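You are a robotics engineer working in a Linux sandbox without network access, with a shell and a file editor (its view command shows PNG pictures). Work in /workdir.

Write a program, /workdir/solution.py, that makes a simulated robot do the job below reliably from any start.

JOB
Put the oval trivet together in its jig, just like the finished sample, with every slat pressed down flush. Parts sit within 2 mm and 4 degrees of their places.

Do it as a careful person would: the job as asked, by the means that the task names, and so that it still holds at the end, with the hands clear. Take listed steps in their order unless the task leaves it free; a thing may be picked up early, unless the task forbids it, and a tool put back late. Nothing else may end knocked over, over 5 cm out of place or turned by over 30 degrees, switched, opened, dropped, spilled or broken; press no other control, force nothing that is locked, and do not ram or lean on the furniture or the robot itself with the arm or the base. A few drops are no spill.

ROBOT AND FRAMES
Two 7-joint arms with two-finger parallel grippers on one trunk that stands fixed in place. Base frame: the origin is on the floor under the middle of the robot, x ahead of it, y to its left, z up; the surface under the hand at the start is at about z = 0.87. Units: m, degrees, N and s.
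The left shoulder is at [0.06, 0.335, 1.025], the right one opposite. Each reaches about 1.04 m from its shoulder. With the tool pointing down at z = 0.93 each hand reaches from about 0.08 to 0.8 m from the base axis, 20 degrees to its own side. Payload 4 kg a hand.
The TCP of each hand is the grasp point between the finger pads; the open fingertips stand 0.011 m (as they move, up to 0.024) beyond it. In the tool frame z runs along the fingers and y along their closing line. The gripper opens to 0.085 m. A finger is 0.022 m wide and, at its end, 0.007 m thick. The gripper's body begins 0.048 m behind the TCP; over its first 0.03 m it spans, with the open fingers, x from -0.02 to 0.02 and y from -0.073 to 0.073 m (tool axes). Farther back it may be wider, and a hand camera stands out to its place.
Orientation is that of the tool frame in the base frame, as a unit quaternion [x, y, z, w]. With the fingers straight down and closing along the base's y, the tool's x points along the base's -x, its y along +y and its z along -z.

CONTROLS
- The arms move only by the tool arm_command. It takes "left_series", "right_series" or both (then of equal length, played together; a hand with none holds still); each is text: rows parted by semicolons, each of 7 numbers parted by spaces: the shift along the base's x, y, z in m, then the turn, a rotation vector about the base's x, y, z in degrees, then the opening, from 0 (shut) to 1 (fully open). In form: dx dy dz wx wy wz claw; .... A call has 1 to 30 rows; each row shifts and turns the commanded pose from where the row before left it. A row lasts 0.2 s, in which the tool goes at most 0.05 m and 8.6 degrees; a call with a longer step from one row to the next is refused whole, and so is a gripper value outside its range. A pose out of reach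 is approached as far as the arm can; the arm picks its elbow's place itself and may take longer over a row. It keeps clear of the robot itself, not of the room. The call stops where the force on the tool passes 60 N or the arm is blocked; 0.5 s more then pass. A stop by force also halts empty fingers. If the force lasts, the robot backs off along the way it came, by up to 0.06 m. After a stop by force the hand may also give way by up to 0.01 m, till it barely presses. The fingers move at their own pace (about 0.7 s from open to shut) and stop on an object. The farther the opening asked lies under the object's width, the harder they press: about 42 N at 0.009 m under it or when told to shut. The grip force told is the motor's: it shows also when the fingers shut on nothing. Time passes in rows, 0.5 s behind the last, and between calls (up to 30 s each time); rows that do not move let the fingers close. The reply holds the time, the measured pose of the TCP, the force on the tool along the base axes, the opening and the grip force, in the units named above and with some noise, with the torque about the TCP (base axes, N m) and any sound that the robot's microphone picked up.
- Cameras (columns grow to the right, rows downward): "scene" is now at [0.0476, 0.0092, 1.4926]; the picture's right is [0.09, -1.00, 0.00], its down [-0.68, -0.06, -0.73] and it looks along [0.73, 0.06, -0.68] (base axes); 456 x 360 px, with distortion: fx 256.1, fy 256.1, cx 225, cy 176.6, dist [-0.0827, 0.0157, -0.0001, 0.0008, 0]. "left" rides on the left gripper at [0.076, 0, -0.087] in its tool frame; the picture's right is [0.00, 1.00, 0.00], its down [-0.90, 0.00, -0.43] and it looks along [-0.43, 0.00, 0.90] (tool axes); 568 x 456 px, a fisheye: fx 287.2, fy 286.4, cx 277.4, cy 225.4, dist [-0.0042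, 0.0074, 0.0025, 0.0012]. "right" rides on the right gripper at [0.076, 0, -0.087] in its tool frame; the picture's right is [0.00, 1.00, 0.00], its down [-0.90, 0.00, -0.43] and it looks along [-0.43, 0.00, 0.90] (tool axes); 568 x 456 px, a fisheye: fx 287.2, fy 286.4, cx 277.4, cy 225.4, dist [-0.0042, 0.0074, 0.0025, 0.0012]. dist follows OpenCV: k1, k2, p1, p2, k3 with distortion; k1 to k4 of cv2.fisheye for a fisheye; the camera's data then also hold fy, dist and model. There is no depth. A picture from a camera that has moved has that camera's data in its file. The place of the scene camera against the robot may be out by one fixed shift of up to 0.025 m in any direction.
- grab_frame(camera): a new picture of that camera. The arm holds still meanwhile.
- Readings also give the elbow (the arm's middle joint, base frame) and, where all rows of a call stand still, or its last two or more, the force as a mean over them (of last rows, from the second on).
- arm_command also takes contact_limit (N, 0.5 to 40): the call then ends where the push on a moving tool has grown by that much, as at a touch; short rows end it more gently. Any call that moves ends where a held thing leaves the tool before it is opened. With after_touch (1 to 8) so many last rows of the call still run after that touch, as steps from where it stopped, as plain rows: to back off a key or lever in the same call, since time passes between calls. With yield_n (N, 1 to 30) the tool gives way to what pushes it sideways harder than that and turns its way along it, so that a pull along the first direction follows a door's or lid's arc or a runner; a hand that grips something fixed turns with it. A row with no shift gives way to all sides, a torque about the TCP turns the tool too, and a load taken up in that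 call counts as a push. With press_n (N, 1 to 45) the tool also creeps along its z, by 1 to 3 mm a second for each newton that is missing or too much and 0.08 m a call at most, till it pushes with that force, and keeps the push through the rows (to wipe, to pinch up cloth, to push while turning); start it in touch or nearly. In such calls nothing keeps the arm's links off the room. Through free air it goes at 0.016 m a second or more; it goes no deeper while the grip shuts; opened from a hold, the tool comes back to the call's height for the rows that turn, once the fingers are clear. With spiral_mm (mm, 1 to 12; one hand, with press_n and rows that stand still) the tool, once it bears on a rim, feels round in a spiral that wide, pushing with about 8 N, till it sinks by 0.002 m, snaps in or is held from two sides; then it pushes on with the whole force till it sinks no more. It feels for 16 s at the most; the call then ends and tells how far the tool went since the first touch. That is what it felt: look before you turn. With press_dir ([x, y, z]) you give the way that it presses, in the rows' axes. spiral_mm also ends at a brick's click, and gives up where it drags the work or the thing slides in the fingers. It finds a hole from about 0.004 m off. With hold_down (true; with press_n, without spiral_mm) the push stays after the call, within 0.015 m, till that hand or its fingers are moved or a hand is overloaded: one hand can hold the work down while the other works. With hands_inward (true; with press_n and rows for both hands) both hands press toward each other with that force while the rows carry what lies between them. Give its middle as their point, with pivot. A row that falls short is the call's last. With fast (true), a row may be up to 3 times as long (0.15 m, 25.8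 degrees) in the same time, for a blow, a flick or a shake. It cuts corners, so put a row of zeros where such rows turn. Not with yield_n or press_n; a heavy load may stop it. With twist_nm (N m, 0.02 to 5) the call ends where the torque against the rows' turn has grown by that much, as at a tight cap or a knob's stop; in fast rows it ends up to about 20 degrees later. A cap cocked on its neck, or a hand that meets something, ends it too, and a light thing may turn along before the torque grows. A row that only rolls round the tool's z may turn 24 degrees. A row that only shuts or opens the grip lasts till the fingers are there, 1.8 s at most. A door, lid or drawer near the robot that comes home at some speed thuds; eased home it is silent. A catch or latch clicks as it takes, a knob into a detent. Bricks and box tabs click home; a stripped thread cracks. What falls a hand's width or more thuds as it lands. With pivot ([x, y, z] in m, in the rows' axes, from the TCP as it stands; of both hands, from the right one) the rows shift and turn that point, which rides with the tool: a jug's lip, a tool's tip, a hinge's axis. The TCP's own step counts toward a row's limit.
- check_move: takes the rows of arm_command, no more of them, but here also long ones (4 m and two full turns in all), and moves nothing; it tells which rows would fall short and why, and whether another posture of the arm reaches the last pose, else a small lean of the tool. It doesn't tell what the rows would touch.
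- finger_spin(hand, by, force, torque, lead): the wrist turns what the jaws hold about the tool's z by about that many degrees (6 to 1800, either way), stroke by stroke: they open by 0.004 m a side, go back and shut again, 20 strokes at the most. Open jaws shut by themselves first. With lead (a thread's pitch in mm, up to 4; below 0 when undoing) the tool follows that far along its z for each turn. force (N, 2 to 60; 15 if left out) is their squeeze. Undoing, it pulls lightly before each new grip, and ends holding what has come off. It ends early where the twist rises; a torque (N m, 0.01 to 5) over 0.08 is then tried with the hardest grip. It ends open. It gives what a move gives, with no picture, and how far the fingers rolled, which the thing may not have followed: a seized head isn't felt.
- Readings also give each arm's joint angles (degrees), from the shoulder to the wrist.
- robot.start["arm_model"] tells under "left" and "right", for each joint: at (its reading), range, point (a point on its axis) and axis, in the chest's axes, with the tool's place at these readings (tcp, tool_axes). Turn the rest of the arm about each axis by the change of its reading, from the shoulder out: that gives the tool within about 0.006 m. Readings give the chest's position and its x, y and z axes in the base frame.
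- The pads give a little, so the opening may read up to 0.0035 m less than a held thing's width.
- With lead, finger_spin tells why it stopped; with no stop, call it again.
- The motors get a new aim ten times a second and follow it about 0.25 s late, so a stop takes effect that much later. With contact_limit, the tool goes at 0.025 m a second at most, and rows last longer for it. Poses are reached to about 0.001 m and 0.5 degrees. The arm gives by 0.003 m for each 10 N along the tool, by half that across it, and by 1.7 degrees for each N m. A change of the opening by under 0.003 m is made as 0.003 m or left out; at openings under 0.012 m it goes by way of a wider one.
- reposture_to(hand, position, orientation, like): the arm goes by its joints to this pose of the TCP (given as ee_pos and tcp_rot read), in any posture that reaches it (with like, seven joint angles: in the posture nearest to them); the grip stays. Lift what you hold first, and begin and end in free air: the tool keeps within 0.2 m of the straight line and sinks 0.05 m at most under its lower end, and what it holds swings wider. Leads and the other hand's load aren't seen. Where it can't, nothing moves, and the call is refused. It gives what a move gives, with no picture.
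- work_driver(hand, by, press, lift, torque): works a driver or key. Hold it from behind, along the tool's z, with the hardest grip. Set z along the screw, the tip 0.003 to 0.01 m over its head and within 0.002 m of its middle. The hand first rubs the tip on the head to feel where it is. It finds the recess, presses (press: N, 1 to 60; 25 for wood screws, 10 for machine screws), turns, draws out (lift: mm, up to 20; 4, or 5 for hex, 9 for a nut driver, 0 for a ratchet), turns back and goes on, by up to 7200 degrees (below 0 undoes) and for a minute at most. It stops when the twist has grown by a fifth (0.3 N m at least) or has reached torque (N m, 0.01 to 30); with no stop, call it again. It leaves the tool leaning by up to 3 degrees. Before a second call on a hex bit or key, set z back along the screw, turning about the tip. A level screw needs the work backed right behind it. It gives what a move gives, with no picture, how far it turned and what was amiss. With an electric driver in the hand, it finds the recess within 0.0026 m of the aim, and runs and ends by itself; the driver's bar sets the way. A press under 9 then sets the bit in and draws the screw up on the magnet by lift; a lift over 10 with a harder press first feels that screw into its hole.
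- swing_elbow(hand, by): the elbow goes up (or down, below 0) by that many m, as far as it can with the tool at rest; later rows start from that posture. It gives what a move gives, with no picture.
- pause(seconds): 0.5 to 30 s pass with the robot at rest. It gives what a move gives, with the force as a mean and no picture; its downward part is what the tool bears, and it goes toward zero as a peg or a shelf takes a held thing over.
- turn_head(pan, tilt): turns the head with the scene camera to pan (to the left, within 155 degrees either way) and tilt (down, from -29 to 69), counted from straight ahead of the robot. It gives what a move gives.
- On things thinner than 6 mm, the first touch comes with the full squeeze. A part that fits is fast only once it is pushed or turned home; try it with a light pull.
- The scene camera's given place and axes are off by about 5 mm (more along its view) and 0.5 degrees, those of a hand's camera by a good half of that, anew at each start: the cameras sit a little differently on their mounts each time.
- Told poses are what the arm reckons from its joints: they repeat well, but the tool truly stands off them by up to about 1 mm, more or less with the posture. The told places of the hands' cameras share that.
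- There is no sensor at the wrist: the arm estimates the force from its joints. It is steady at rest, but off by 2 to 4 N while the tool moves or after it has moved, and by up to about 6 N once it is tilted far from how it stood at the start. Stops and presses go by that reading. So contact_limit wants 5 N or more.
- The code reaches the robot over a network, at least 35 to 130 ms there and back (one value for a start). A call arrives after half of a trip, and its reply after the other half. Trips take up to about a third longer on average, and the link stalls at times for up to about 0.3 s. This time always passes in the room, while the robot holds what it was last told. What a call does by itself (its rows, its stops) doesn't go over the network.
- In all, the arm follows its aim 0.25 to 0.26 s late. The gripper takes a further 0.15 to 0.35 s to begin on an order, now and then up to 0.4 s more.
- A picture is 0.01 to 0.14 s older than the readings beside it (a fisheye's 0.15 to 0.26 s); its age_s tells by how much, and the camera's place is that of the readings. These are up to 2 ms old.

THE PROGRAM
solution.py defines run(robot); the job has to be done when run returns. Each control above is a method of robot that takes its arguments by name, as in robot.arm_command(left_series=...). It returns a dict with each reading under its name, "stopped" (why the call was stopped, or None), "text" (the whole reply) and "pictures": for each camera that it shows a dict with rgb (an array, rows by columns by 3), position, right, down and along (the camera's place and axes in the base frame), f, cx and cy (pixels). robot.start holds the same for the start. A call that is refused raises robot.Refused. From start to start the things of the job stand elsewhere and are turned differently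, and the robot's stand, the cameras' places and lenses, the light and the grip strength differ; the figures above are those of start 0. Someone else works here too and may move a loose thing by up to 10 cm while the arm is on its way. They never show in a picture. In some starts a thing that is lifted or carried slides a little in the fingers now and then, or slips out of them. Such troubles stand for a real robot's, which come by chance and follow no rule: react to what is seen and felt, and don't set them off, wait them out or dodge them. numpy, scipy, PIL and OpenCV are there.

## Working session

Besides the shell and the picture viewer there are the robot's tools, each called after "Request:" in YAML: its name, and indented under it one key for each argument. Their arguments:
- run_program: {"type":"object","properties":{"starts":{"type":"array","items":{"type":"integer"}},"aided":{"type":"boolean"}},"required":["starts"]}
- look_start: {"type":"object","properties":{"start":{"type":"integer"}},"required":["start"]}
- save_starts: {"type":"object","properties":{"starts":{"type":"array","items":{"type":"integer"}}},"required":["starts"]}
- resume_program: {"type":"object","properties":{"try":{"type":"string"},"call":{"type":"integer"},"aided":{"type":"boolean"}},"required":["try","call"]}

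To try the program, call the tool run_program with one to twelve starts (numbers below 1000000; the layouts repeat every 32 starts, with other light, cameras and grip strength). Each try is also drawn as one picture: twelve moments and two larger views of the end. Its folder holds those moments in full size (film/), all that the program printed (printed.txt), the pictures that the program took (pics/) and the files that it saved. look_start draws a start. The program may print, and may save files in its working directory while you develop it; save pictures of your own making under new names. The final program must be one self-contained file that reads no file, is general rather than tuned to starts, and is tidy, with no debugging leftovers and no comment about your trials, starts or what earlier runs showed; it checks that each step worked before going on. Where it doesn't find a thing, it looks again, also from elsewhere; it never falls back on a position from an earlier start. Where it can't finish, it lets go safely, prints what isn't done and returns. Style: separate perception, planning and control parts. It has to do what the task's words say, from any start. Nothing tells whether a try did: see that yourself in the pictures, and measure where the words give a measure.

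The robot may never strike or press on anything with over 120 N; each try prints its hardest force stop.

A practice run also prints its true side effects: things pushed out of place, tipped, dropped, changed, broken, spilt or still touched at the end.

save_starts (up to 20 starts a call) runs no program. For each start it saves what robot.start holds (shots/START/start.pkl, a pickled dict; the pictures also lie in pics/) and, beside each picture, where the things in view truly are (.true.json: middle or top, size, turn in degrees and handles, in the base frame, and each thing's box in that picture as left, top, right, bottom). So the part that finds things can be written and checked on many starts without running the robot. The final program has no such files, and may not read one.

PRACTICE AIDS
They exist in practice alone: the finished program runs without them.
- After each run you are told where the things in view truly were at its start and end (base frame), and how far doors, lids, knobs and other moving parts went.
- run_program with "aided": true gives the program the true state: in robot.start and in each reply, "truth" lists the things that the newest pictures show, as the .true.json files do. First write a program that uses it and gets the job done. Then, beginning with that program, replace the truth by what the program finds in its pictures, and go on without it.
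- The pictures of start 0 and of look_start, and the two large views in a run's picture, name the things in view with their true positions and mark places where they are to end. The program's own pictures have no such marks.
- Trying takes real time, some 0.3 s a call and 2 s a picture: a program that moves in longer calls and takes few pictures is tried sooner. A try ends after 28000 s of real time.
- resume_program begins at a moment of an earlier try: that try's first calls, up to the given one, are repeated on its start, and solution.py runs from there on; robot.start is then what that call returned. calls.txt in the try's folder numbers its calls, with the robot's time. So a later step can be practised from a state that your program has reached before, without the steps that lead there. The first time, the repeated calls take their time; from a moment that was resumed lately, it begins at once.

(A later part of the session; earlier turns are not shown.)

View /workdir/v/a.png

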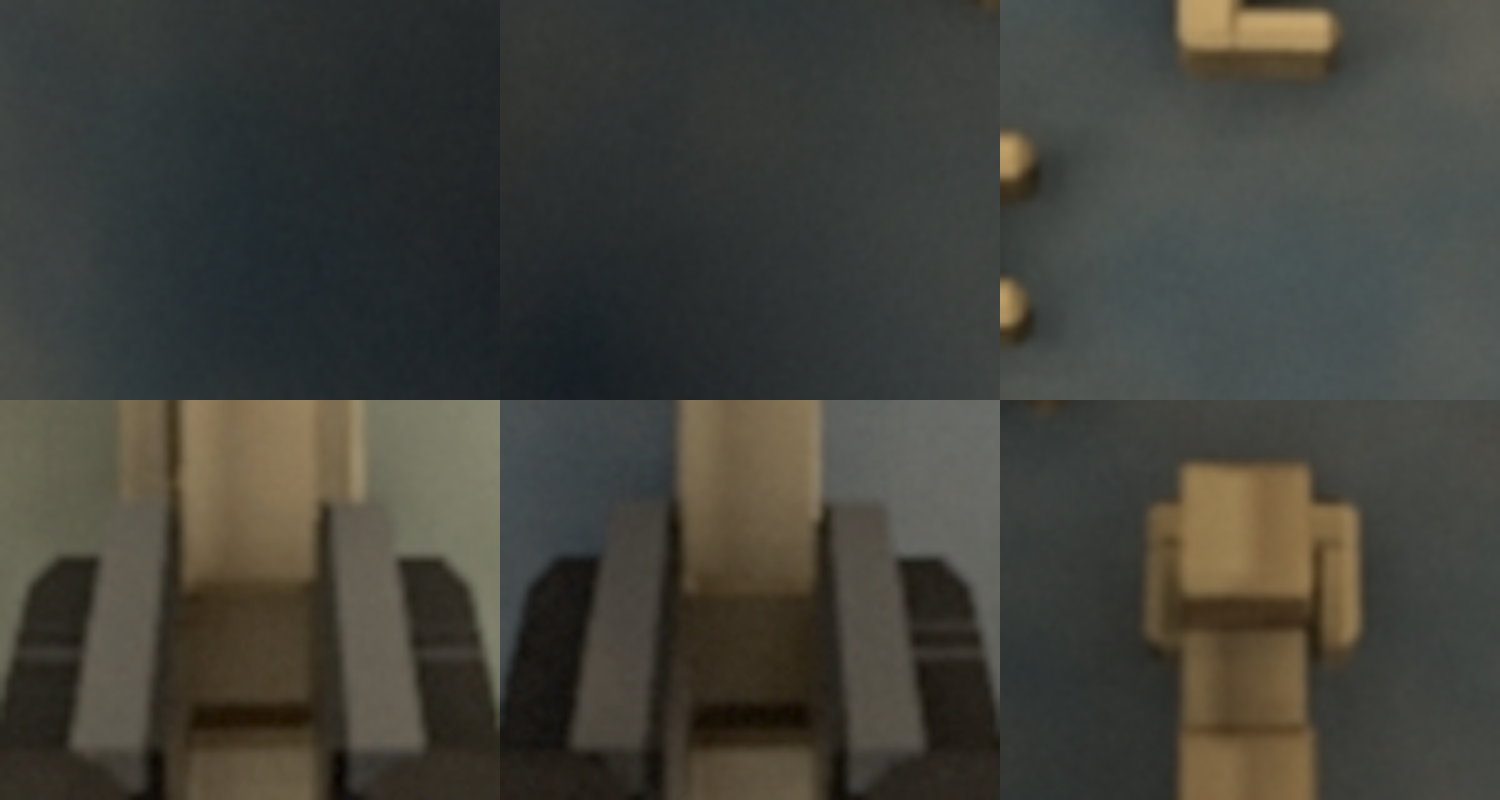

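View /workdir/v/b.png

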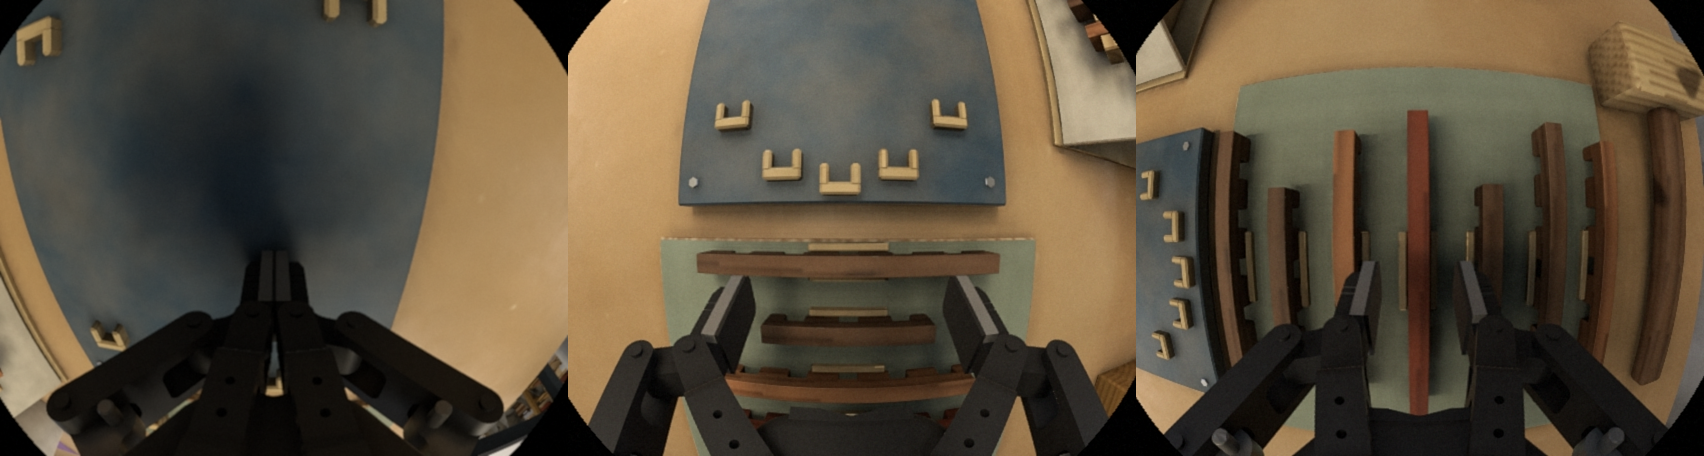

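```bash
cd /workdir; mkdir -p src; cat > src/a_geometry.py <<'EOF'
# ======================================================================
# Geometry
# ======================================================================

MM = 1e-3
UP = np.array([0.0, 0.0, 1.0])


def rigid(rotation=None, shift=(0.0, 0.0, 0.0)):
    """A pose as a 4 x 4 matrix."""
    pose = np.eye(4)
    if rotation is not None:
        pose[:3, :3] = rotation
    pose[:3, 3] = shift
    return pose


def moved(x=0.0, y=0.0, z=0.0):
    return rigid(None, (x, y, z))


def turned(axis, degrees):
    return rigid(Rotation.from_euler(axis, degrees, degrees=True).as_matrix())


def inverse(pose):
    return rigid(pose[:3, :3].T, -pose[:3, :3].T @ pose[:3, 3])


def carry(pose, points):
    return np.asarray(points) @ pose[:3, :3].T + pose[:3, 3]


def from_vector(vector):
    """The pose of a shift (m) followed by a rotation vector (rad)."""
    return rigid(Rotation.from_rotvec(vector[3:]).as_matrix(), vector[:3])


def to_vector(pose):
    return np.r_[pose[:3, 3], Rotation.from_matrix(pose[:3, :3]).as_rotvec()]


def spread(millimetres, degrees):
    """Six standard deviations of a pose, in m and rad."""
    return np.r_[np.broadcast_to(millimetres, 3) * MM, np.radians(np.broadcast_to(degrees, 3))]


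def heading(pose):
    """The direction of a pose's x axis on the table, in degrees."""
    return float(np.degrees(np.arctan2(pose[1, 0], pose[0, 0])))


def wrap(degrees, period=360.0):
    return (degrees + period / 2) % period - period / 2


def unit(vectors):
    return vectors / np.maximum(np.linalg.norm(vectors, axis=-1, keepdims=True), 1e-12)


def corners(box):
    return np.array(list(product(*np.asarray(box).T)))


def hidden_by(boxes, eye, points):
    """Which points lie behind one of the upright boxes, as seen from the eye."""
    ray = points - eye
    ray = np.where(np.abs(ray) < 1e-9, 1e-9, ray)[:, None, :]
    low, high = (boxes[:, 0] - eye) / ray, (boxes[:, 1] - eye) / ray
    enter = np.minimum(low, high).max(axis=2)
    leave = np.maximum(low, high).min(axis=2)
    return ((enter < leave) & (enter < 1.0) & (leave > 0.0)).any(axis=1)


def grown(boxes, margin):
    return boxes + np.array([-1.0, 1.0])[:, None] * np.reshape(margin, (-1, 1, 1))


def distance_to(boxes, points):
    """Each point's distance from the nearest of the boxes, below zero inside."""
    out = np.maximum(boxes[:, 0] - points[:, None], points[:, None] - boxes[:, 1])
    return (np.linalg.norm(np.maximum(out, 0), axis=2) + np.minimum(out.max(axis=2), 0)).min(axis=1)
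EOF
cat > src/b_parts.py <<'EOF'
# ======================================================================
# The parts: drawings of the slats, the jig and the gripper
# ======================================================================

TABLE_Z = 0.870
BOARD_Z = 0.879
RIB_HEIGHT = 6 * MM
PLATE_Z = 0.890
PLATE_SIZE = (220 * MM, 286 * MM, 20 * MM)
POCKET = dict(side_gap=0.7 * MM, end_gap=0.7 * MM, side=5 * MM, end=6 * MM, reach=12 * MM,
              height=9 * MM, radius=1.5 * MM, plate_radius=1.5 * MM)
PITCH = 34 * MM
WIDTH = 12 * MM
HEIGHT = 24 * MM
NOTCH = 13 * MM


class Shape:
    """A solid made of boxes, with sample points along its edges.

    Each sample has a tangent, the normals and widths of the two faces that meet in it, and
    the radius to which its edge is rounded.
    """

    def __init__(self):
        self.boxes = np.zeros((0, 2, 3))
        self.rounding = np.zeros(0)
        self.samples = np.zeros((0, 15))

    points = property(lambda self: self.samples[:, 0:3])
    tangents = property(lambda self: self.samples[:, 3:6])
    normals = property(lambda self: self.samples[:, 6:12].reshape(-1, 2, 3))
    widths = property(lambda self: self.samples[:, 12:14])
    radii = property(lambda self: self.samples[:, 14])

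    def add_box(self, low, high, radius=0.0):
        self.boxes = np.concatenate([self.boxes, [np.sort([low, high], axis=0)]])
        self.rounding = np.append(self.rounding, radius)

    def add_edge(self, start, end, normals, widths, spacing, radius=0.0):
        start, end = np.array(start, float), np.array(end, float)
        count = max(1, int(round(np.linalg.norm(end - start) / spacing)))
        points = start + (np.arange(count)[:, None] + 0.5) / count * (end - start)
        rest = np.r_[unit(end - start), np.ravel(normals), widths, radius]
        self.samples = np.vstack([self.samples, np.hstack([points, np.tile(rest, (count, 1))])])

    def add_rounded_block(self, low, high, radius, spacing):
        """A block with rounded edges that stands on something: only its top edges are sampled."""
        self.add_box(low, high, radius)
        core = grown(self.boxes[-1:], -radius)[0]
        for across, side in product((0, 1), (0, 1)):
            start, end = core[0].copy(), core[1].copy()
            start[across] = end[across] = core[side, across]
            start[2] = end[2]
            outward = np.eye(3)[across] * (2 * side - 1)
            self.add_edge(start, end, [UP, outward], [1.0, 1.0], spacing, radius)


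class Kind:
    """One kind of slat. In its own frame x runs along it and z is up in the finished trivet."""

    def __init__(self, name, length, notches, upper, tint):
        self.name, self.length, self.upper, self.tint = name, length, upper, np.array(tint)
        self.notches = PITCH * (np.arange(notches) - (notches - 1) / 2)
        cuts = (self.notches[:, None] + [-NOTCH / 2, NOTCH / 2]).ravel()
        self.teeth = np.r_[-length / 2, cuts, length / 2].reshape(-1, 2)
        self.shape = self._draw()

    def _draw(self):
        shape = Shape()
        tip = -HEIGHT / 2 if self.upper else HEIGHT / 2
        shape.add_box([-self.length / 2, -WIDTH / 2, -tip], [self.length / 2, WIDTH / 2, 0.0])
        outline = []
        for start, end in self.teeth:
            shape.add_box([start, -WIDTH / 2, -tip], [end, WIDTH / 2, tip])
            outline += [(start, 0.0), (start, tip), (end, tip), (end, 0.0)]
        outline = np.array([(-self.length / 2, -tip)] + outline[1:-1] + [(self.length / 2, -tip)])
        outline = np.insert(outline, 1, 0.0, axis=1)
        sides = np.roll(outline, -1, axis=0) - outline
        lengths = np.linalg.norm(sides, axis=1)
        outward = unit(np.cross(sides, [0.0, np.sign(tip), 0.0]))
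        across = np.array([0.0, WIDTH / 2, 0.0])
        for k, corner in enumerate(outline):
            shape.add_edge(corner - 0.75 * across, corner + 0.75 * across, [outward[k - 1], outward[k]],
                           [lengths[k - 1], lengths[k]], 2 * MM)
            inset = 1.5 * MM * unit(sides[k])
            for side in (-across, across):
                shape.add_edge(corner + side + inset, corner + side + sides[k] - inset,
                               [outward[k], unit(side)], [WIDTH, HEIGHT / 2], 3 * MM)
        return shape


SHORT_MAPLE = Kind("short maple", 176 * MM, 5, False, (1, 1, 1))
LONG_MAPLE = Kind("long maple", 244 * MM, 7, False, (1, 1, 1))
PURPLEHEART = Kind("purpleheart", 262 * MM, 7, False, (1, 1, 1))
SHORT_WALNUT = Kind("short walnut", 104 * MM, 3, True, (1, 1, 1))
CHERRY = Kind("cherry", 168 * MM, 5, True, (1, 1, 1))
LONG_WALNUT = Kind("long walnut", 184 * MM, 5, True, (1, 1, 1))
PADAUK = Kind("padauk", 190 * MM, 5, True, (1, 1, 1))
LOWER_ROW = (SHORT_MAPLE, LONG_MAPLE, PURPLEHEART, LONG_MAPLE, SHORT_MAPLE)
UPPER_ROW = (SHORT_WALNUT, CHERRY, LONG_WALNUT, PADAUK, LONG_WALNUT, CHERRY, SHORT_WALNUT)


def draw_jig(pocket):
    """The jig: its origin is the middle of the plate's top, its lower slats run along y."""
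    shape = Shape()
    half = np.array(PLATE_SIZE) * [0.5, 0.5, 1.0]
    shape.add_rounded_block(-half, half * [1, 1, 0], pocket["plate_radius"], 6 * MM)
    inner = WIDTH / 2 + pocket["side_gap"]
    outer = inner + pocket["side"]
    for (row, kind), end in product(enumerate(LOWER_ROW), (-1, 1)):
        x = (row - 2) * PITCH
        mouth, stop = kind.length / 2 - pocket["reach"], kind.length / 2 + pocket["end_gap"]
        for x0, x1, y0, y1 in ((-outer, outer, stop, stop + pocket["end"]),
                               (-outer, -inner, mouth, stop), (inner, outer, mouth, stop)):
            shape.add_rounded_block([x + x0, end * y0, 0.0], [x + x1, end * y1, pocket["height"]],
                                    pocket["radius"], 2 * MM)
    return shape


JIG = draw_jig(POCKET)

FULL_OPENING = 85 * MM
FINGER_WIDTH = 22 * MM


def fingertip(opening):
    """How far the fingertips stand beyond the TCP."""
    return 24 * MM - 13 * MM * (max(opening - 10 * MM, 0.0) / (75 * MM)) ** 2


def gripper_hulls(opening):
    """Corner points, in the tool frame, of convex solids that together cover the gripper."""
    tip, pad = fingertip(opening) / MM, opening / 2 / MM
    outlines = [(11, [(pad, tip), (pad + 7, tip), (pad + 15, tip - 14), (pad + 15, tip - 40), (pad, tip - 40)]),
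                (14, [(pad + 2, tip - 37), (pad + 30, tip - 37), (75, -72), (70, -90), (30, -90)]),
                (19, [(pad + 1, tip - 42), (pad + 14, tip - 42), (22, -85), (6, -85)]),
                (37, [(0, -66), (22, -66), (40, -80), (40, -95), (0, -95)])]
    return [np.array([(end * half, side * y, z) for y, z in outline for end in (-1, 1)]) * MM
            for (half, outline), side in product(outlines, (-1, 1))]
EOF
cat > src/c_fitting.py <<'EOF'
# ======================================================================
# Perception: pictures, and drawings fitted to their edges
# ======================================================================

class Picture:
    """A picture with its lens, the camera's pose and a mask of the pixels that show the room."""

    def __init__(self, data):
        self.image = cv2.GaussianBlur(np.asarray(data["rgb"], np.float32), (0, 0), 0.6)
        self.focal = np.array([data["f"], data.get("fy", data["f"])], float)
        self.centre = np.array([data["cx"], data["cy"]], float)
        self.dist = np.r_[data.get("dist", []), np.zeros(5)]
        self.fisheye = data.get("model") == "fisheye"
        axes = Rotation.from_matrix(np.column_stack([data["right"], data["down"], data["along"]]))
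        self.told = rigid(axes.as_matrix(), data["position"])
        self.pose = self.told
        self.clear = np.zeros(self.image.shape[:2], np.uint8)
        self.clear[4:-4, 4:-4] = 1
        if self.fisheye:
            disc = np.zeros_like(self.clear)
            self.clear &= cv2.circle(disc, tuple(int(v) for v in self.centre), int(0.98 * self.focal[0]), 1, -1)

    def pixels(self, local):
        """Where points given in the camera's frame show."""
        k, flat, depth = self.dist, local[..., :2], local[..., 2:]
        if self.fisheye:
            radius = np.linalg.norm(flat, axis=-1, keepdims=True) + 1e-12
            angle = np.minimum(np.arctan2(radius, depth), 1.6)
            square = angle ** 2
            bent = flat / radius * angle * (1 + square * (k[0] + square * (k[1] + square * (k[2] + square * k[3]))))
        else:
            flat = np.clip(flat / np.maximum(depth, 1e-3), -1.5, 1.5)
            square = (flat ** 2).sum(axis=-1, keepdims=True)
            bent = (flat * (1 + square * (k[0] + square * (k[1] + square * k[4])) + 2 * flat @ k[[3, 2], None])
                    + square * k[[3, 2]])
        return bent * self.focal + self.centre

    def project(self, points):
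        return self.pixels(carry(inverse(self.pose), points))

    def shows(self, pixels):
        column = np.clip(np.rint(pixels[..., 0]).astype(int), 0, self.clear.shape[1] - 1)
        row = np.clip(np.rint(pixels[..., 1]).astype(int), 0, self.clear.shape[0] - 1)
        return self.clear[row, column] > 0

    def colours(self, pixels):
        """The colours at an array of pixels with two leading axes."""
        return cv2.remap(self.image, pixels.astype(np.float32), None, cv2.INTER_LINEAR,
                         borderMode=cv2.BORDER_REPLICATE)

    def mask_gripper(self, mount, opening, margin):
        covered = np.zeros_like(self.clear)
        for hull in gripper_hulls(opening):
            dense = np.concatenate([hull, ((hull[:, None] + hull) / 2).reshape(-1, 3)])
            outline = cv2.convexHull(np.rint(self.pixels(carry(inverse(mount), dense))).astype(np.int32))
            cv2.fillConvexPoly(covered, outline, 1)
        self.clear[cv2.dilate(covered, np.ones((2 * margin + 1,) * 2, np.uint8)) > 0] = 0


class Outline:
    """Those edge samples of a shape that a picture should show clearly."""

    def __init__(self, shape, pose, picture, others=()):
        self.picture = picture
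        to_camera = inverse(picture.pose) @ pose
        eye = inverse(to_camera)[:3, 3]
        sight = eye - shape.points
        reach = np.linalg.norm(sight, axis=1)
        facing = np.einsum("nfk,nk->nf", shape.normals, sight) / reach[:, None]
        sideways = unit(np.cross(shape.tangents, sight))
        sideways *= np.sign(np.einsum("nfk,nk->n", shape.normals, sideways))[:, None]
        points = shape.points + shape.radii[:, None] * sideways
        slant = np.maximum(np.linalg.norm(np.cross(shape.tangents, sight), axis=1) / reach, 1e-6)
        face_pixels = facing * shape.widths * (picture.focal[0] / reach / slant)[:, None]
        crowded = ((face_pixels > 0.7) & (face_pixels < 2.8)).any(axis=1)
        fronts = (facing > 0).sum(axis=1)
        keep = np.where(shape.radii > 0, fronts == 1, fronts > 0) & ~crowded & (slant > 0.3)
        keep &= picture.shows(picture.pixels(carry(to_camera, points)))
        index = np.flatnonzero(keep)
        index = index[~hidden_by(grown(shape.boxes, -0.15 * MM - 0.35 * shape.rounding), eye, points[index])]
        for other, other_pose in others:
            into = inverse(other_pose) @ pose
            lifted = points[index] + 1.5 * MM * unit(sight[index])
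            index = index[~hidden_by(grown(other.boxes, 0.3 * MM), carry(into, eye), carry(into, lifted))]
        self.index, self.points, self.tangents = index, points[index], shape.tangents[index]

    def measure(self, pose, search):
        """Looks up to `search` pixels to either side of each sample for the picture's edge.

        Gives how far off it lies (pixels), its contrast, and how a small change of the pose
        would move the sample toward it.
        """
        picture, step = self.picture, 0.5
        to_camera = inverse(picture.pose) @ pose
        nudged = self.points + np.vstack([np.zeros(3), 1e-5 * np.eye(3)])[:, None]
        at = picture.pixels(carry(to_camera, nudged))
        slopes = (at[1:] - at[0]) / 1e-5
        along = unit(np.einsum("knp,nk->np", slopes, self.tangents))
        normal = along[:, ::-1] * [1, -1]
        gradient = np.einsum("knp,np->nk", slopes, normal)
        offsets = np.arange(-search - 3 * step, search + 3.1 * step, step)
        line = at[0][:, None] + offsets[:, None] * normal[:, None]
        profile = sum(picture.colours(line + slide * along[:, None]) for slide in (-1.2, 0.0, 1.2)) / 3
        change = np.linalg.norm(profile[:, 4:] - profile[:, :-4], axis=2)
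        change /= np.linalg.norm(profile, axis=2).mean(axis=1, keepdims=True) + 25.0
        before, middle, after = change[:, :-2], change[:, 1:-1], change[:, 2:]
        offsets = offsets[3:-3]
        peaks = np.where((middle >= before) & (middle > after), middle, 0.0)
        best = np.argmax(np.sqrt(peaks) * np.exp(-0.5 * (offsets / (0.8 * search)) ** 2), axis=1)
        pick = np.arange(len(best)), best
        bend = np.minimum(before[pick] - 2 * middle[pick] + after[pick], -1e-9)
        miss = offsets[best] + step * np.clip(0.5 * (before[pick] - after[pick]) / bend, -0.5, 0.5)
        return miss, peaks[pick], np.hstack([gradient, np.cross(self.points, gradient)])


class Fit(NamedTuple):
    pose: np.ndarray
    information: np.ndarray
    support: float
    samples: int


def fit_shape(shape, pose, pictures, prior, others=(), searches=(5, 4, 3, 2, 2), prior_pose=None):
    """Moves a shape till its edges lie on the pictures' edges.

    `prior` holds the six standard deviations of the pose, in the shape's own axes. `support` is
    the share of the expected edge samples that were found within a pixel.
    """
    prior_pose = pose if prior_pose is None else prior_pose
    stiffness = np.diag(prior ** -2.0)
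    information, support, count, outlines = np.zeros((6, 6)), 0.0, 0, None
    for turn, search in enumerate(searches):
        if turn % 2 == 0:
            outlines = [Outline(shape, pose, picture, others) for picture in pictures]
        measured = [outline.measure(pose, search) for outline in outlines if len(outline.index)]
        if not measured:
            return Fit(pose, np.zeros((6, 6)), 0.0, 0)
        miss, contrast, jacobian = (np.concatenate(part) for part in zip(*measured))
        trust = np.clip((contrast - 0.025) / 0.1, 0.0, 1.0)
        drift, change = to_vector(inverse(prior_pose) @ pose), np.zeros(6)
        for scale in np.array([0.6, 0.35, 0.2, 0.2]) * search:
            weight = trust / (1 + ((miss - jacobian @ change) / scale) ** 2) / 0.6 ** 2
            information = jacobian.T @ (weight[:, None] * jacobian)
            change = np.linalg.solve(information + stiffness, jacobian.T @ (weight * miss) - stiffness @ drift)
        pose = pose @ from_vector(change)
        support = float(np.mean((np.abs(miss - jacobian @ change) < 1.0) & (contrast > 0.045)))
        count = len(miss)
    return Fit(pose, information, support, count)
EOF
cat > src/_head.py <<'EOF'
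"""Puts the oval trivet together in its jig."""

from itertools import product
from typing import NamedTuple

import cv2
import numpy as np
from scipy.spatial.transform import Rotation
EOF
cat > build.sh <<'EOF'
#!/bin/bash
# usage: build.sh [extra files...]   -> solution.py (and dev/lib.py without extras)
cd /workdir
{ cat src/_head.py; for f in src/[a-z]_*.py; do echo; echo; cat $f; done; } > dev/lib.py
{ cat dev/lib.py; for f in "$@"; do echo; echo; cat $f; done; } > solution.py
EOF
chmod +x build.sh; ./build.sh
cat > dev/viz.py <<'EOF'
import sys; sys.path.insert(0,'/workdir/dev')
from lib import *
import pickle
np.set_printoptions(precision=3,suppress=True,linewidth=170)
NOM = rigid(Rotation.from_euler('xyz',[-25.5,0,90],degrees=True).as_matrix(),(0.076,0,-0.087))
def show(pic, items, path=None, sc=2, crop=None, others=True):
    im=cv2.resize(np.clip(pic.image,0,255).astype(np.uint8)[...,::-1],None,fx=sc,fy=sc,interpolation=cv2.INTER_CUBIC)
    cs,_=cv2.findContours(cv2.resize(pic.clear,None,fx=sc,fy=sc,interpolation=cv2.INTER_NEAREST),cv2.RETR_LIST,cv2.CHAIN_APPROX_SIMPLE)
    cv2.drawContours(im,cs,-1,(255,255,0),1)
    for k,(shape,pose) in enumerate(items):
        o=Outline(shape,pose,pic,[it for j,it in enumerate(items) if j!=k] if others else ())
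        if not len(o.index): continue
        m,c,_=o.measure(pose,2)
        for (u,v),mi,ci in zip((pic.project(carry(pose,o.points))+0.5)*sc-0.5,m,c):
            cv2.circle(im,(int(u*16),int(v*16)),16 if sc<4 else 24,(0,255,0) if abs(mi)<1 and ci>0.045 else (0,0,255),-1,cv2.LINE_AA,4)
    if crop: x,y,w,h=crop; im=im[y*sc:(y+h)*sc,x*sc:(x+w)*sc]
    if path: cv2.imwrite(path,im)
    return im
def pv(T): v=to_vector(T); return np.r_[v[:3]*1000,np.degrees(v[3:])]
EOF
cat > dev/t1.py <<'EOF'
from viz import *
L=pickle.load(open('/workdir/runs/004_start0/log.pkl','rb'))
J=moved(0.66,0.05,PLATE_Z)
ims=[]
for i in list(range(12))+[29,40,44,45,46]:
    tag,cam,r,last=L[i]; p=Picture(r['pictures'][cam]); p.mask_gripper(NOM,last[cam+'_opening'],10)
    f=fit_shape(JIG,J,[p],spread(5,1),searches=(14,12,8,6,4,3,2,2,2))
    print(i,cam,pv(inverse(J)@f.pose),'%.2f'%f.support,f.samples)
    if i in (1,7,11,44): ims.append(show(p,[(JIG,f.pose)]))
cv2.imwrite('/workdir/v/a.png',cv2.resize(np.vstack([np.hstack(ims[:2]),np.hstack(ims[2:])]),None,fx=0.75,fy=0.75,interpolation=cv2.INTER_AREA))
EOF
cd dev; time python3 t1.py
```

```text
0 left [ 0.682 -2.306 -1.832 -0.042 -0.239 -0.063] 0.93 333
1 left [ 0.496 -2.035 -2.484 -0.331 -0.252 -0.012] 0.95 199
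2 left [ 0.578 -1.096 -1.832 -0.138 -0.162 -0.015] 0.89 204
3 left [ 0.408 -0.237 -2.755 -0.32  -0.229 -0.144] 0.96 183
4 left [ 0.89  -2.496 -1.041 -0.396 -0.083 -0.074] 0.89 279
5 left [ 1.673 -0.422 -1.979 -0.071 -0.228 -0.074] 0.96 324
6 left [ 1.523  1.702 -1.896  0.215 -0.066 -0.046] 0.98 354
7 left [ 0.888  2.099 -2.302 -0.134 -0.031 -0.128] 0.90 275
8 left [-0.271  2.346 -2.568 -0.194 -0.612 -0.017] 0.90 313
9 left [ 0.93  -1.925 -2.512 -0.147 -0.065 -0.14 ] 0.96 358
10 left [-0.923 -1.829 -2.709 -0.255  0.379 -0.293] 0.97 297
11 left [ 0.625 -2.491 -1.977  0.161 -0.233 -0.07 ] 0.91 213
29 left [ 0.365 -0.    -2.821 -0.207 -0.189 -0.199] 0.94 62
40 right [ 3.164 -2.333  2.028  0.35  -0.332 -0.161] 0.85 177
44 right [-0.61  -2.997  1.458 -0.169 -0.418 -0.087] 0.94 338
45 right [ 3.147 -2.398  1.851  0.149 -0.246 -0.141] 0.95 330
46 right [2.5   0.71  2.965 0.405 0.317 0.05 ] 0.96 307
real	0m1.025s
user	0m0.955s
sys	0m0.194s
```

View /workdir/v/a.png

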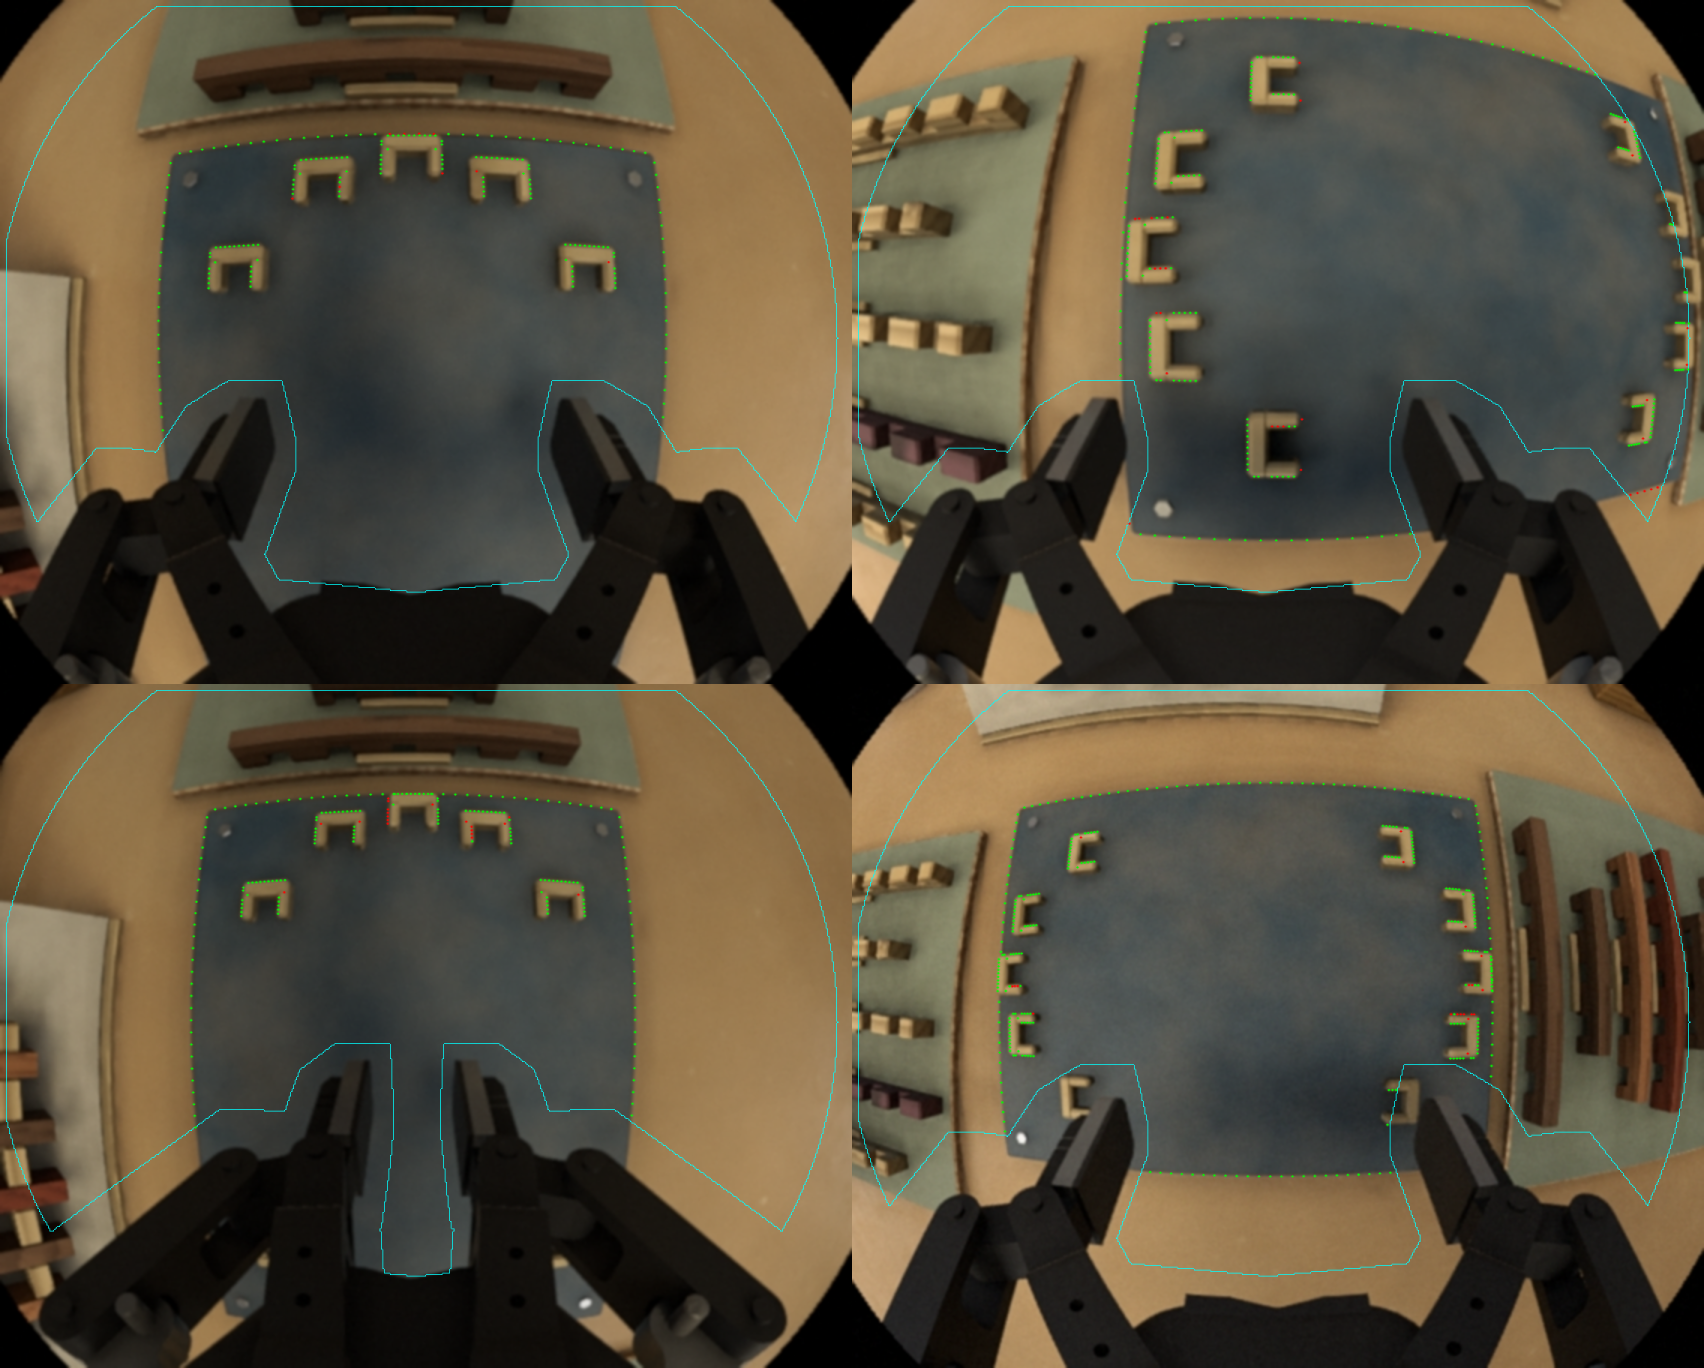

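```bash
cd /workdir/dev; cat > t2.py <<'EOF'
from viz import *
import lib
L=pickle.load(open('/workdir/runs/004_start0/log.pkl','rb'))
J=moved(0.66,0.05,PLATE_Z)
ids=list(range(12))+[29,40,44,45,46]
pics=[];poses=[]
for i in ids:
    tag,cam,r,last=L[i]; p=Picture(r['pictures'][cam]); p.mask_gripper(NOM,last[cam+'_opening'],10)
    pics.append(p); poses.append(fit_shape(JIG,J,[p],spread(5,1),searches=(14,12,8,6,4,3,2,2,2)).pose)
par=dict(POCKET); par['px']=0.220; par['py']=0.286
import sys
names=sys.argv[1].split(',')
def mk(par):
    lib.PLATE_SIZE=(par['px'],par['py'],0.02); return draw_jig(par)
def pts(shape,pose,pic,idx):
    eye=(inverse(pose)@pic.pose)[:3,3]; s=eye-shape.points[idx]; w=unit(np.cross(shape.tangents[idx],s)); w*=np.sign(np.einsum('nfk,nk->n',shape.normals[idx],w))[:,None]
    return shape.points[idx]+shape.radii[idx,None]*w
for it in range(10):
    sh=mk(par); ds=[mk({**par,n:par[n]+1e-8}) for n in names]
    A=[];b=[];W=[]
    for k,(p,T) in enumerate(zip(pics,poses)):
        o=Outline(sh,T,p); m,c,jac=o.measure(T,2)
        row=np.zeros((len(m),len(names)+6*len(pics))); row[:,len(names)+6*k:len(names)+6*k+6]=jac
        for j,d in enumerate(ds):
            if len(d.points)==len(sh.points): row[:,j]=((pts(d,T,p,o.index)-o.points)/1e-8*jac[:,:3]).sum(1)
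        A.append(row); b.append(m); W.append(np.clip((c-0.025)/0.1,0,1)/(1+(m/0.4)**2))
    A=np.vstack(A); b=np.concatenate(b); W=np.concatenate(W)
    x=np.linalg.solve(A.T@(W[:,None]*A)+np.eye(A.shape[1])*1e4,A.T@(W*b))
    for j,n in enumerate(names): par[n]+=x[j]+1e-7*np.random.randn()
    poses=[T@from_vector(x[len(names)+6*k:len(names)+6*k+6]) for k,T in enumerate(poses)]
print({k:round(v*1000,2) for k,v in par.items()},'median |miss|',np.median(abs(b)))
from scipy.optimize import least_squares
for cam in ('left','right'):
    ks=[k for k,i in enumerate(ids) if L[i][1]==cam]
    def res(x):
        Jw=J@from_vector(x[6:]); out=[]
        for k in ks:
            seen=inverse(pics[k].pose)@poses[k]
            e=pv(inverse(Jw)@pics[k].pose@inverse(NOM)@from_vector(x[:6])@NOM@seen); out.append(e*[1,1,1,3,3,3])
        return np.concatenate(out)
    s=least_squares(res,np.zeros(12),x_scale=1e-3)
    print(cam,'mount',pv(from_vector(s.x[:6])),'jig',pv(from_vector(s.x[6:]))); print(s.fun.reshape(-1,6)/[1,1,1,3,3,3])
EOF
python3 t2.py side_gap,end_gap,side,end,reach,height,radius,plate_radius,px,py
```

```text
{'side_gap': np.float64(0.25), 'end_gap': np.float64(1.05), 'side': np.float64(5.29), 'end': np.float64(6.21), 'reach': np.float64(9.88), 'height': np.float64(10.95), 'radius': np.float64(3.16), 'plate_radius': np.float64(0.45), 'px': np.float64(219.91), 'py': np.float64(286.01)} median |miss| 0.13800902664661407
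left mount [-0.612  1.275 -2.986 -0.192 -0.235 -0.102] jig [-0.998  0.275 -0.787 -0.054 -0.03  -0.058]
[[-0.006  0.102  0.106  0.012  0.02   0.034]
 [ 0.071  0.23  -0.291 -0.477  0.01   0.054]
 [-0.012  0.172  0.062  0.186 -0.029  0.032]
 [-0.108 -0.153 -0.154  0.063 -0.05  -0.009]
 [ 0.281  0.064  0.097  0.08   0.094 -0.033]
 [ 0.04  -0.298 -0.052  0.051  0.053 -0.015]
 [ 0.259 -0.127 -0.176 -0.001  0.02   0.006]
 [-0.108 -0.05  -0.045 -0.064  0.072 -0.036]
 [-0.164  0.123  0.152 -0.086 -0.099  0.05 ]
 [ 0.206 -0.186 -0.002 -0.037  0.105  0.012]
 [-0.207 -0.182  0.006 -0.011  0.067 -0.081]
 [ 0.009 -0.195  0.321  0.229 -0.038 -0.019]
 [-0.262  0.5   -0.023  0.055 -0.225  0.005]]
right mount [ 1.9   -1.441  0.582  0.331 -0.319 -0.018] jig [ 0.98  -0.579  0.483 -0.046 -0.07   0.003]
[[-0.109  0.31   0.11   0.086 -0.021 -0.026]
 [-0.054  0.008 -0.12   0.017  0.002 -0.016]
 [ 0.15  -0.278  0.087 -0.108  0.014  0.031]
 [ 0.013 -0.04  -0.077  0.005  0.005  0.011]]
```

```bash
cd /workdir; python3 - <<'EOF'
import re
s=open('src/b_parts.py').read()
s=s.replace('''        for x0, x1, y0, y1 in ((-outer, outer, stop, stop + pocket["end"]),
                               (-outer, -inner, mouth, stop), (inner, outer, mouth, stop)):
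            shape.add_rounded_block([x + x0, end * y0, 0.0], [x + x1, end * y1, pocket["height"]],
                                    pocket["radius"], 2 * MM)''','''        back = stop + pocket["end"]
        for x0, x1, y0 in ((-outer, outer, stop), (-outer, -inner, mouth), (inner, outer, mouth)):
            shape.add_rounded_block([x + x0, end * y0, 0.0], [x + x1, end * back, pocket["height"]],
                                    pocket["radius"], 2 * MM)''')
s=s.replace('radius=1.5 * MM, plate_radius=1.5 * MM','radius=2.4 * MM, plate_radius=0.5 * MM').replace('height=9 * MM','height=10.5 * MM').replace('reach=12 * MM','reach=10 * MM')
open('src/b_parts.py','w').write(s)
EOF
./build.sh; cd dev; python3 t2.py side_gap,end_gap,side,end,reach,height,plate_radius | head -16
cat > t3.py <<'EOF'
from viz import *
import lib
L=pickle.load(open('/workdir/runs/004_start0/log.pkl','rb'))
MT={'left':from_vector(np.r_[np.array([-0.612,1.275,-2.986])*MM,np.radians([-0.192,-0.235,-0.102])]),'right':from_vector(np.r_[np.array([1.9,-1.441,0.582])*MM,np.radians([0.331,-0.319,-0.018])])}
def pic(i):
    tag,cam,r,last=L[i]; p=Picture(r['pictures'][cam]); p.mask_gripper(MT[cam]@NOM,last[cam+'_opening'],4); p.pose=p.told@inverse(NOM)@MT[cam]@NOM; return p
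if __name__=='__main__':
  for notch in (12.6,13.0,13.4):
    lib.NOTCH=notch*MM
    low=[(Kind('',l*MM,n,False,0),moved(x,y,0.891)@turned('z',-95)) for l,n,x,y in ((176,5,.534,.39),(262,7,.586,.386),(244,7,.638,.381),(176,5,.69,.377),(244,7,.742,.373))]
    up=[(Kind('',l*MM,n,True,0),moved(.665,-.129-.042*k,0.891)) for k,(l,n) in enumerate(((184,5),(104,3),(168,5),(190,5),(104,3),(184,5),(168,5)))]
    ims=[]
    for group,ids in ((low,(30,31,32,33)),(up,(39,40,41,42,43))):
        P=[pic(i) for i in ids]; items=[(k.shape,T) for k,T in group]; cross=[]
        for j,(k,T) in enumerate(group):
            oth=items[:j]+items[j+1:]
            f=fit_shape(k.shape,T,P,spread(3,2),oth); items[j]=(k.shape,f.pose)
            if notch==13.0: print(pv(inverse(T)@f.pose),'%.2f'%f.support,f.samples)
            for p in P:
                o=Outline(k.shape,f.pose,p,oth)
                if not len(o.index): continue
                m,c,jac=o.measure(f.pose,2); n=k.shape.normals[o.index]; nx=n[:,:,0].sum(1); pt=o.points
                sel=(abs(nx)>0.5)&(abs(pt[:,0])<k.length/2-1e-3)&(abs(m)<1)&(c>0.08)&(abs(jac[:,0])>800)
                cross+=list((m/jac[:,0]*nx)[sel]*1000)
        print(notch,'notch walls stand out by (mm)',np.median(cross),len(cross))
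        ims+= [show(p,items) for p in (P[1],P[2])]
    if notch==13.0: cv2.imwrite('/workdir/v/a.png',cv2.resize(np.vstack([np.hstack(ims[:2]),np.hstack(ims[2:])]),None,fx=0.75,fy=0.75,interpolation=cv2.INTER_AREA))
EOF
python3 t3.py
```

```text
{'side_gap': np.float64(0.46), 'end_gap': np.float64(0.85), 'side': np.float64(4.96), 'end': np.float64(6.23), 'reach': np.float64(10.03), 'height': np.float64(10.56), 'radius': 2.4, 'plate_radius': np.float64(0.77), 'px': 220.0, 'py': 286.0} median |miss| 0.14261233806610107
left mount [-0.666  1.319 -2.941 -0.179 -0.219 -0.115] jig [-1.037  0.329 -0.687 -0.068 -0.057 -0.043]
[[-0.033  0.088  0.134 -0.002 -0.002  0.044]
 [ 0.073  0.155 -0.339 -0.444  0.035  0.035]
 [-0.023  0.259  0.07   0.165 -0.048  0.032]
 [-0.114 -0.157 -0.195  0.095 -0.052 -0.017]
 [ 0.264  0.147  0.076  0.026  0.095 -0.023]
 [ 0.039 -0.3   -0.016  0.039  0.062 -0.016]
 [ 0.262 -0.165 -0.124  0.012  0.022  0.008]
 [-0.098 -0.014 -0.034 -0.078  0.069 -0.021]
 [-0.145  0.185  0.154 -0.113 -0.085  0.059]
 [ 0.169 -0.212 -0.008 -0.02   0.076  0.01 ]
 [-0.054 -0.237 -0.063  0.008  0.109 -0.087]
 [-0.043 -0.251  0.364  0.25  -0.063 -0.012]
 [-0.298  0.503 -0.02   0.061 -0.217 -0.011]]
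right mount [-0.653 -1.907  6.604  0.114 -0.257  0.164] jig [ 1.121 -0.562 -5.401 -0.194 -0.224 -0.113]
12.6 notch walls stand out by (mm) -0.05265540406021108 885
12.6 notch walls stand out by (mm) -0.18844984679050034 397
[-0.175 -0.63  -0.152  0.544  0.209  0.231] 0.82 630
[ 0.276 -0.621  0.23   0.313  0.115  0.216] 0.85 898
[-0.517 -0.786 -0.306  0.933  0.047  0.308] 0.84 760
[ 0.028 -0.826 -0.64   0.241 -0.216  0.239] 0.80 737
[ 0.409 -0.872 -0.555  0.379  0.097  0.365] 0.86 1003
13.0 notch walls stand out by (mm) 0.044682156344541174 904
[ 0.74  -0.765  1.692  1.374 -0.013  0.119] 0.92 880
[ 0.677 -0.979  1.959 -0.177 -0.271  0.056] 0.87 534
[ 0.805 -1.025  1.776 -0.374  0.004  0.126] 0.92 667
[ 0.777 -0.51   0.88   0.762 -0.049  0.029] 0.95 693
[ 0.867 -0.898  0.787 -0.698  0.02   0.205] 0.94 304
[ 1.015 -1.003  0.925 -0.609  0.078  0.088] 0.88 664
[ 1.044 -1.206  0.862 -1.045  0.14   0.071] 0.92 606
13.0 notch walls stand out by (mm) -0.041662783275811785 408
13.4 notch walls stand out by (mm) 0.033466558354123516 912
13.4 notch walls stand out by (mm) 0.08145145486011292 404/workdir/dev/t3.py:24: RuntimeWarning: divide by zero encountered in divide
  cross+=list((m/jac[:,0]*nx)[sel]*1000)
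/workdir/dev/t3.py:24: RuntimeWarning: invalid value encountered in multiply
  cross+=list((m/jac[:,0]*nx)[sel]*1000)
```

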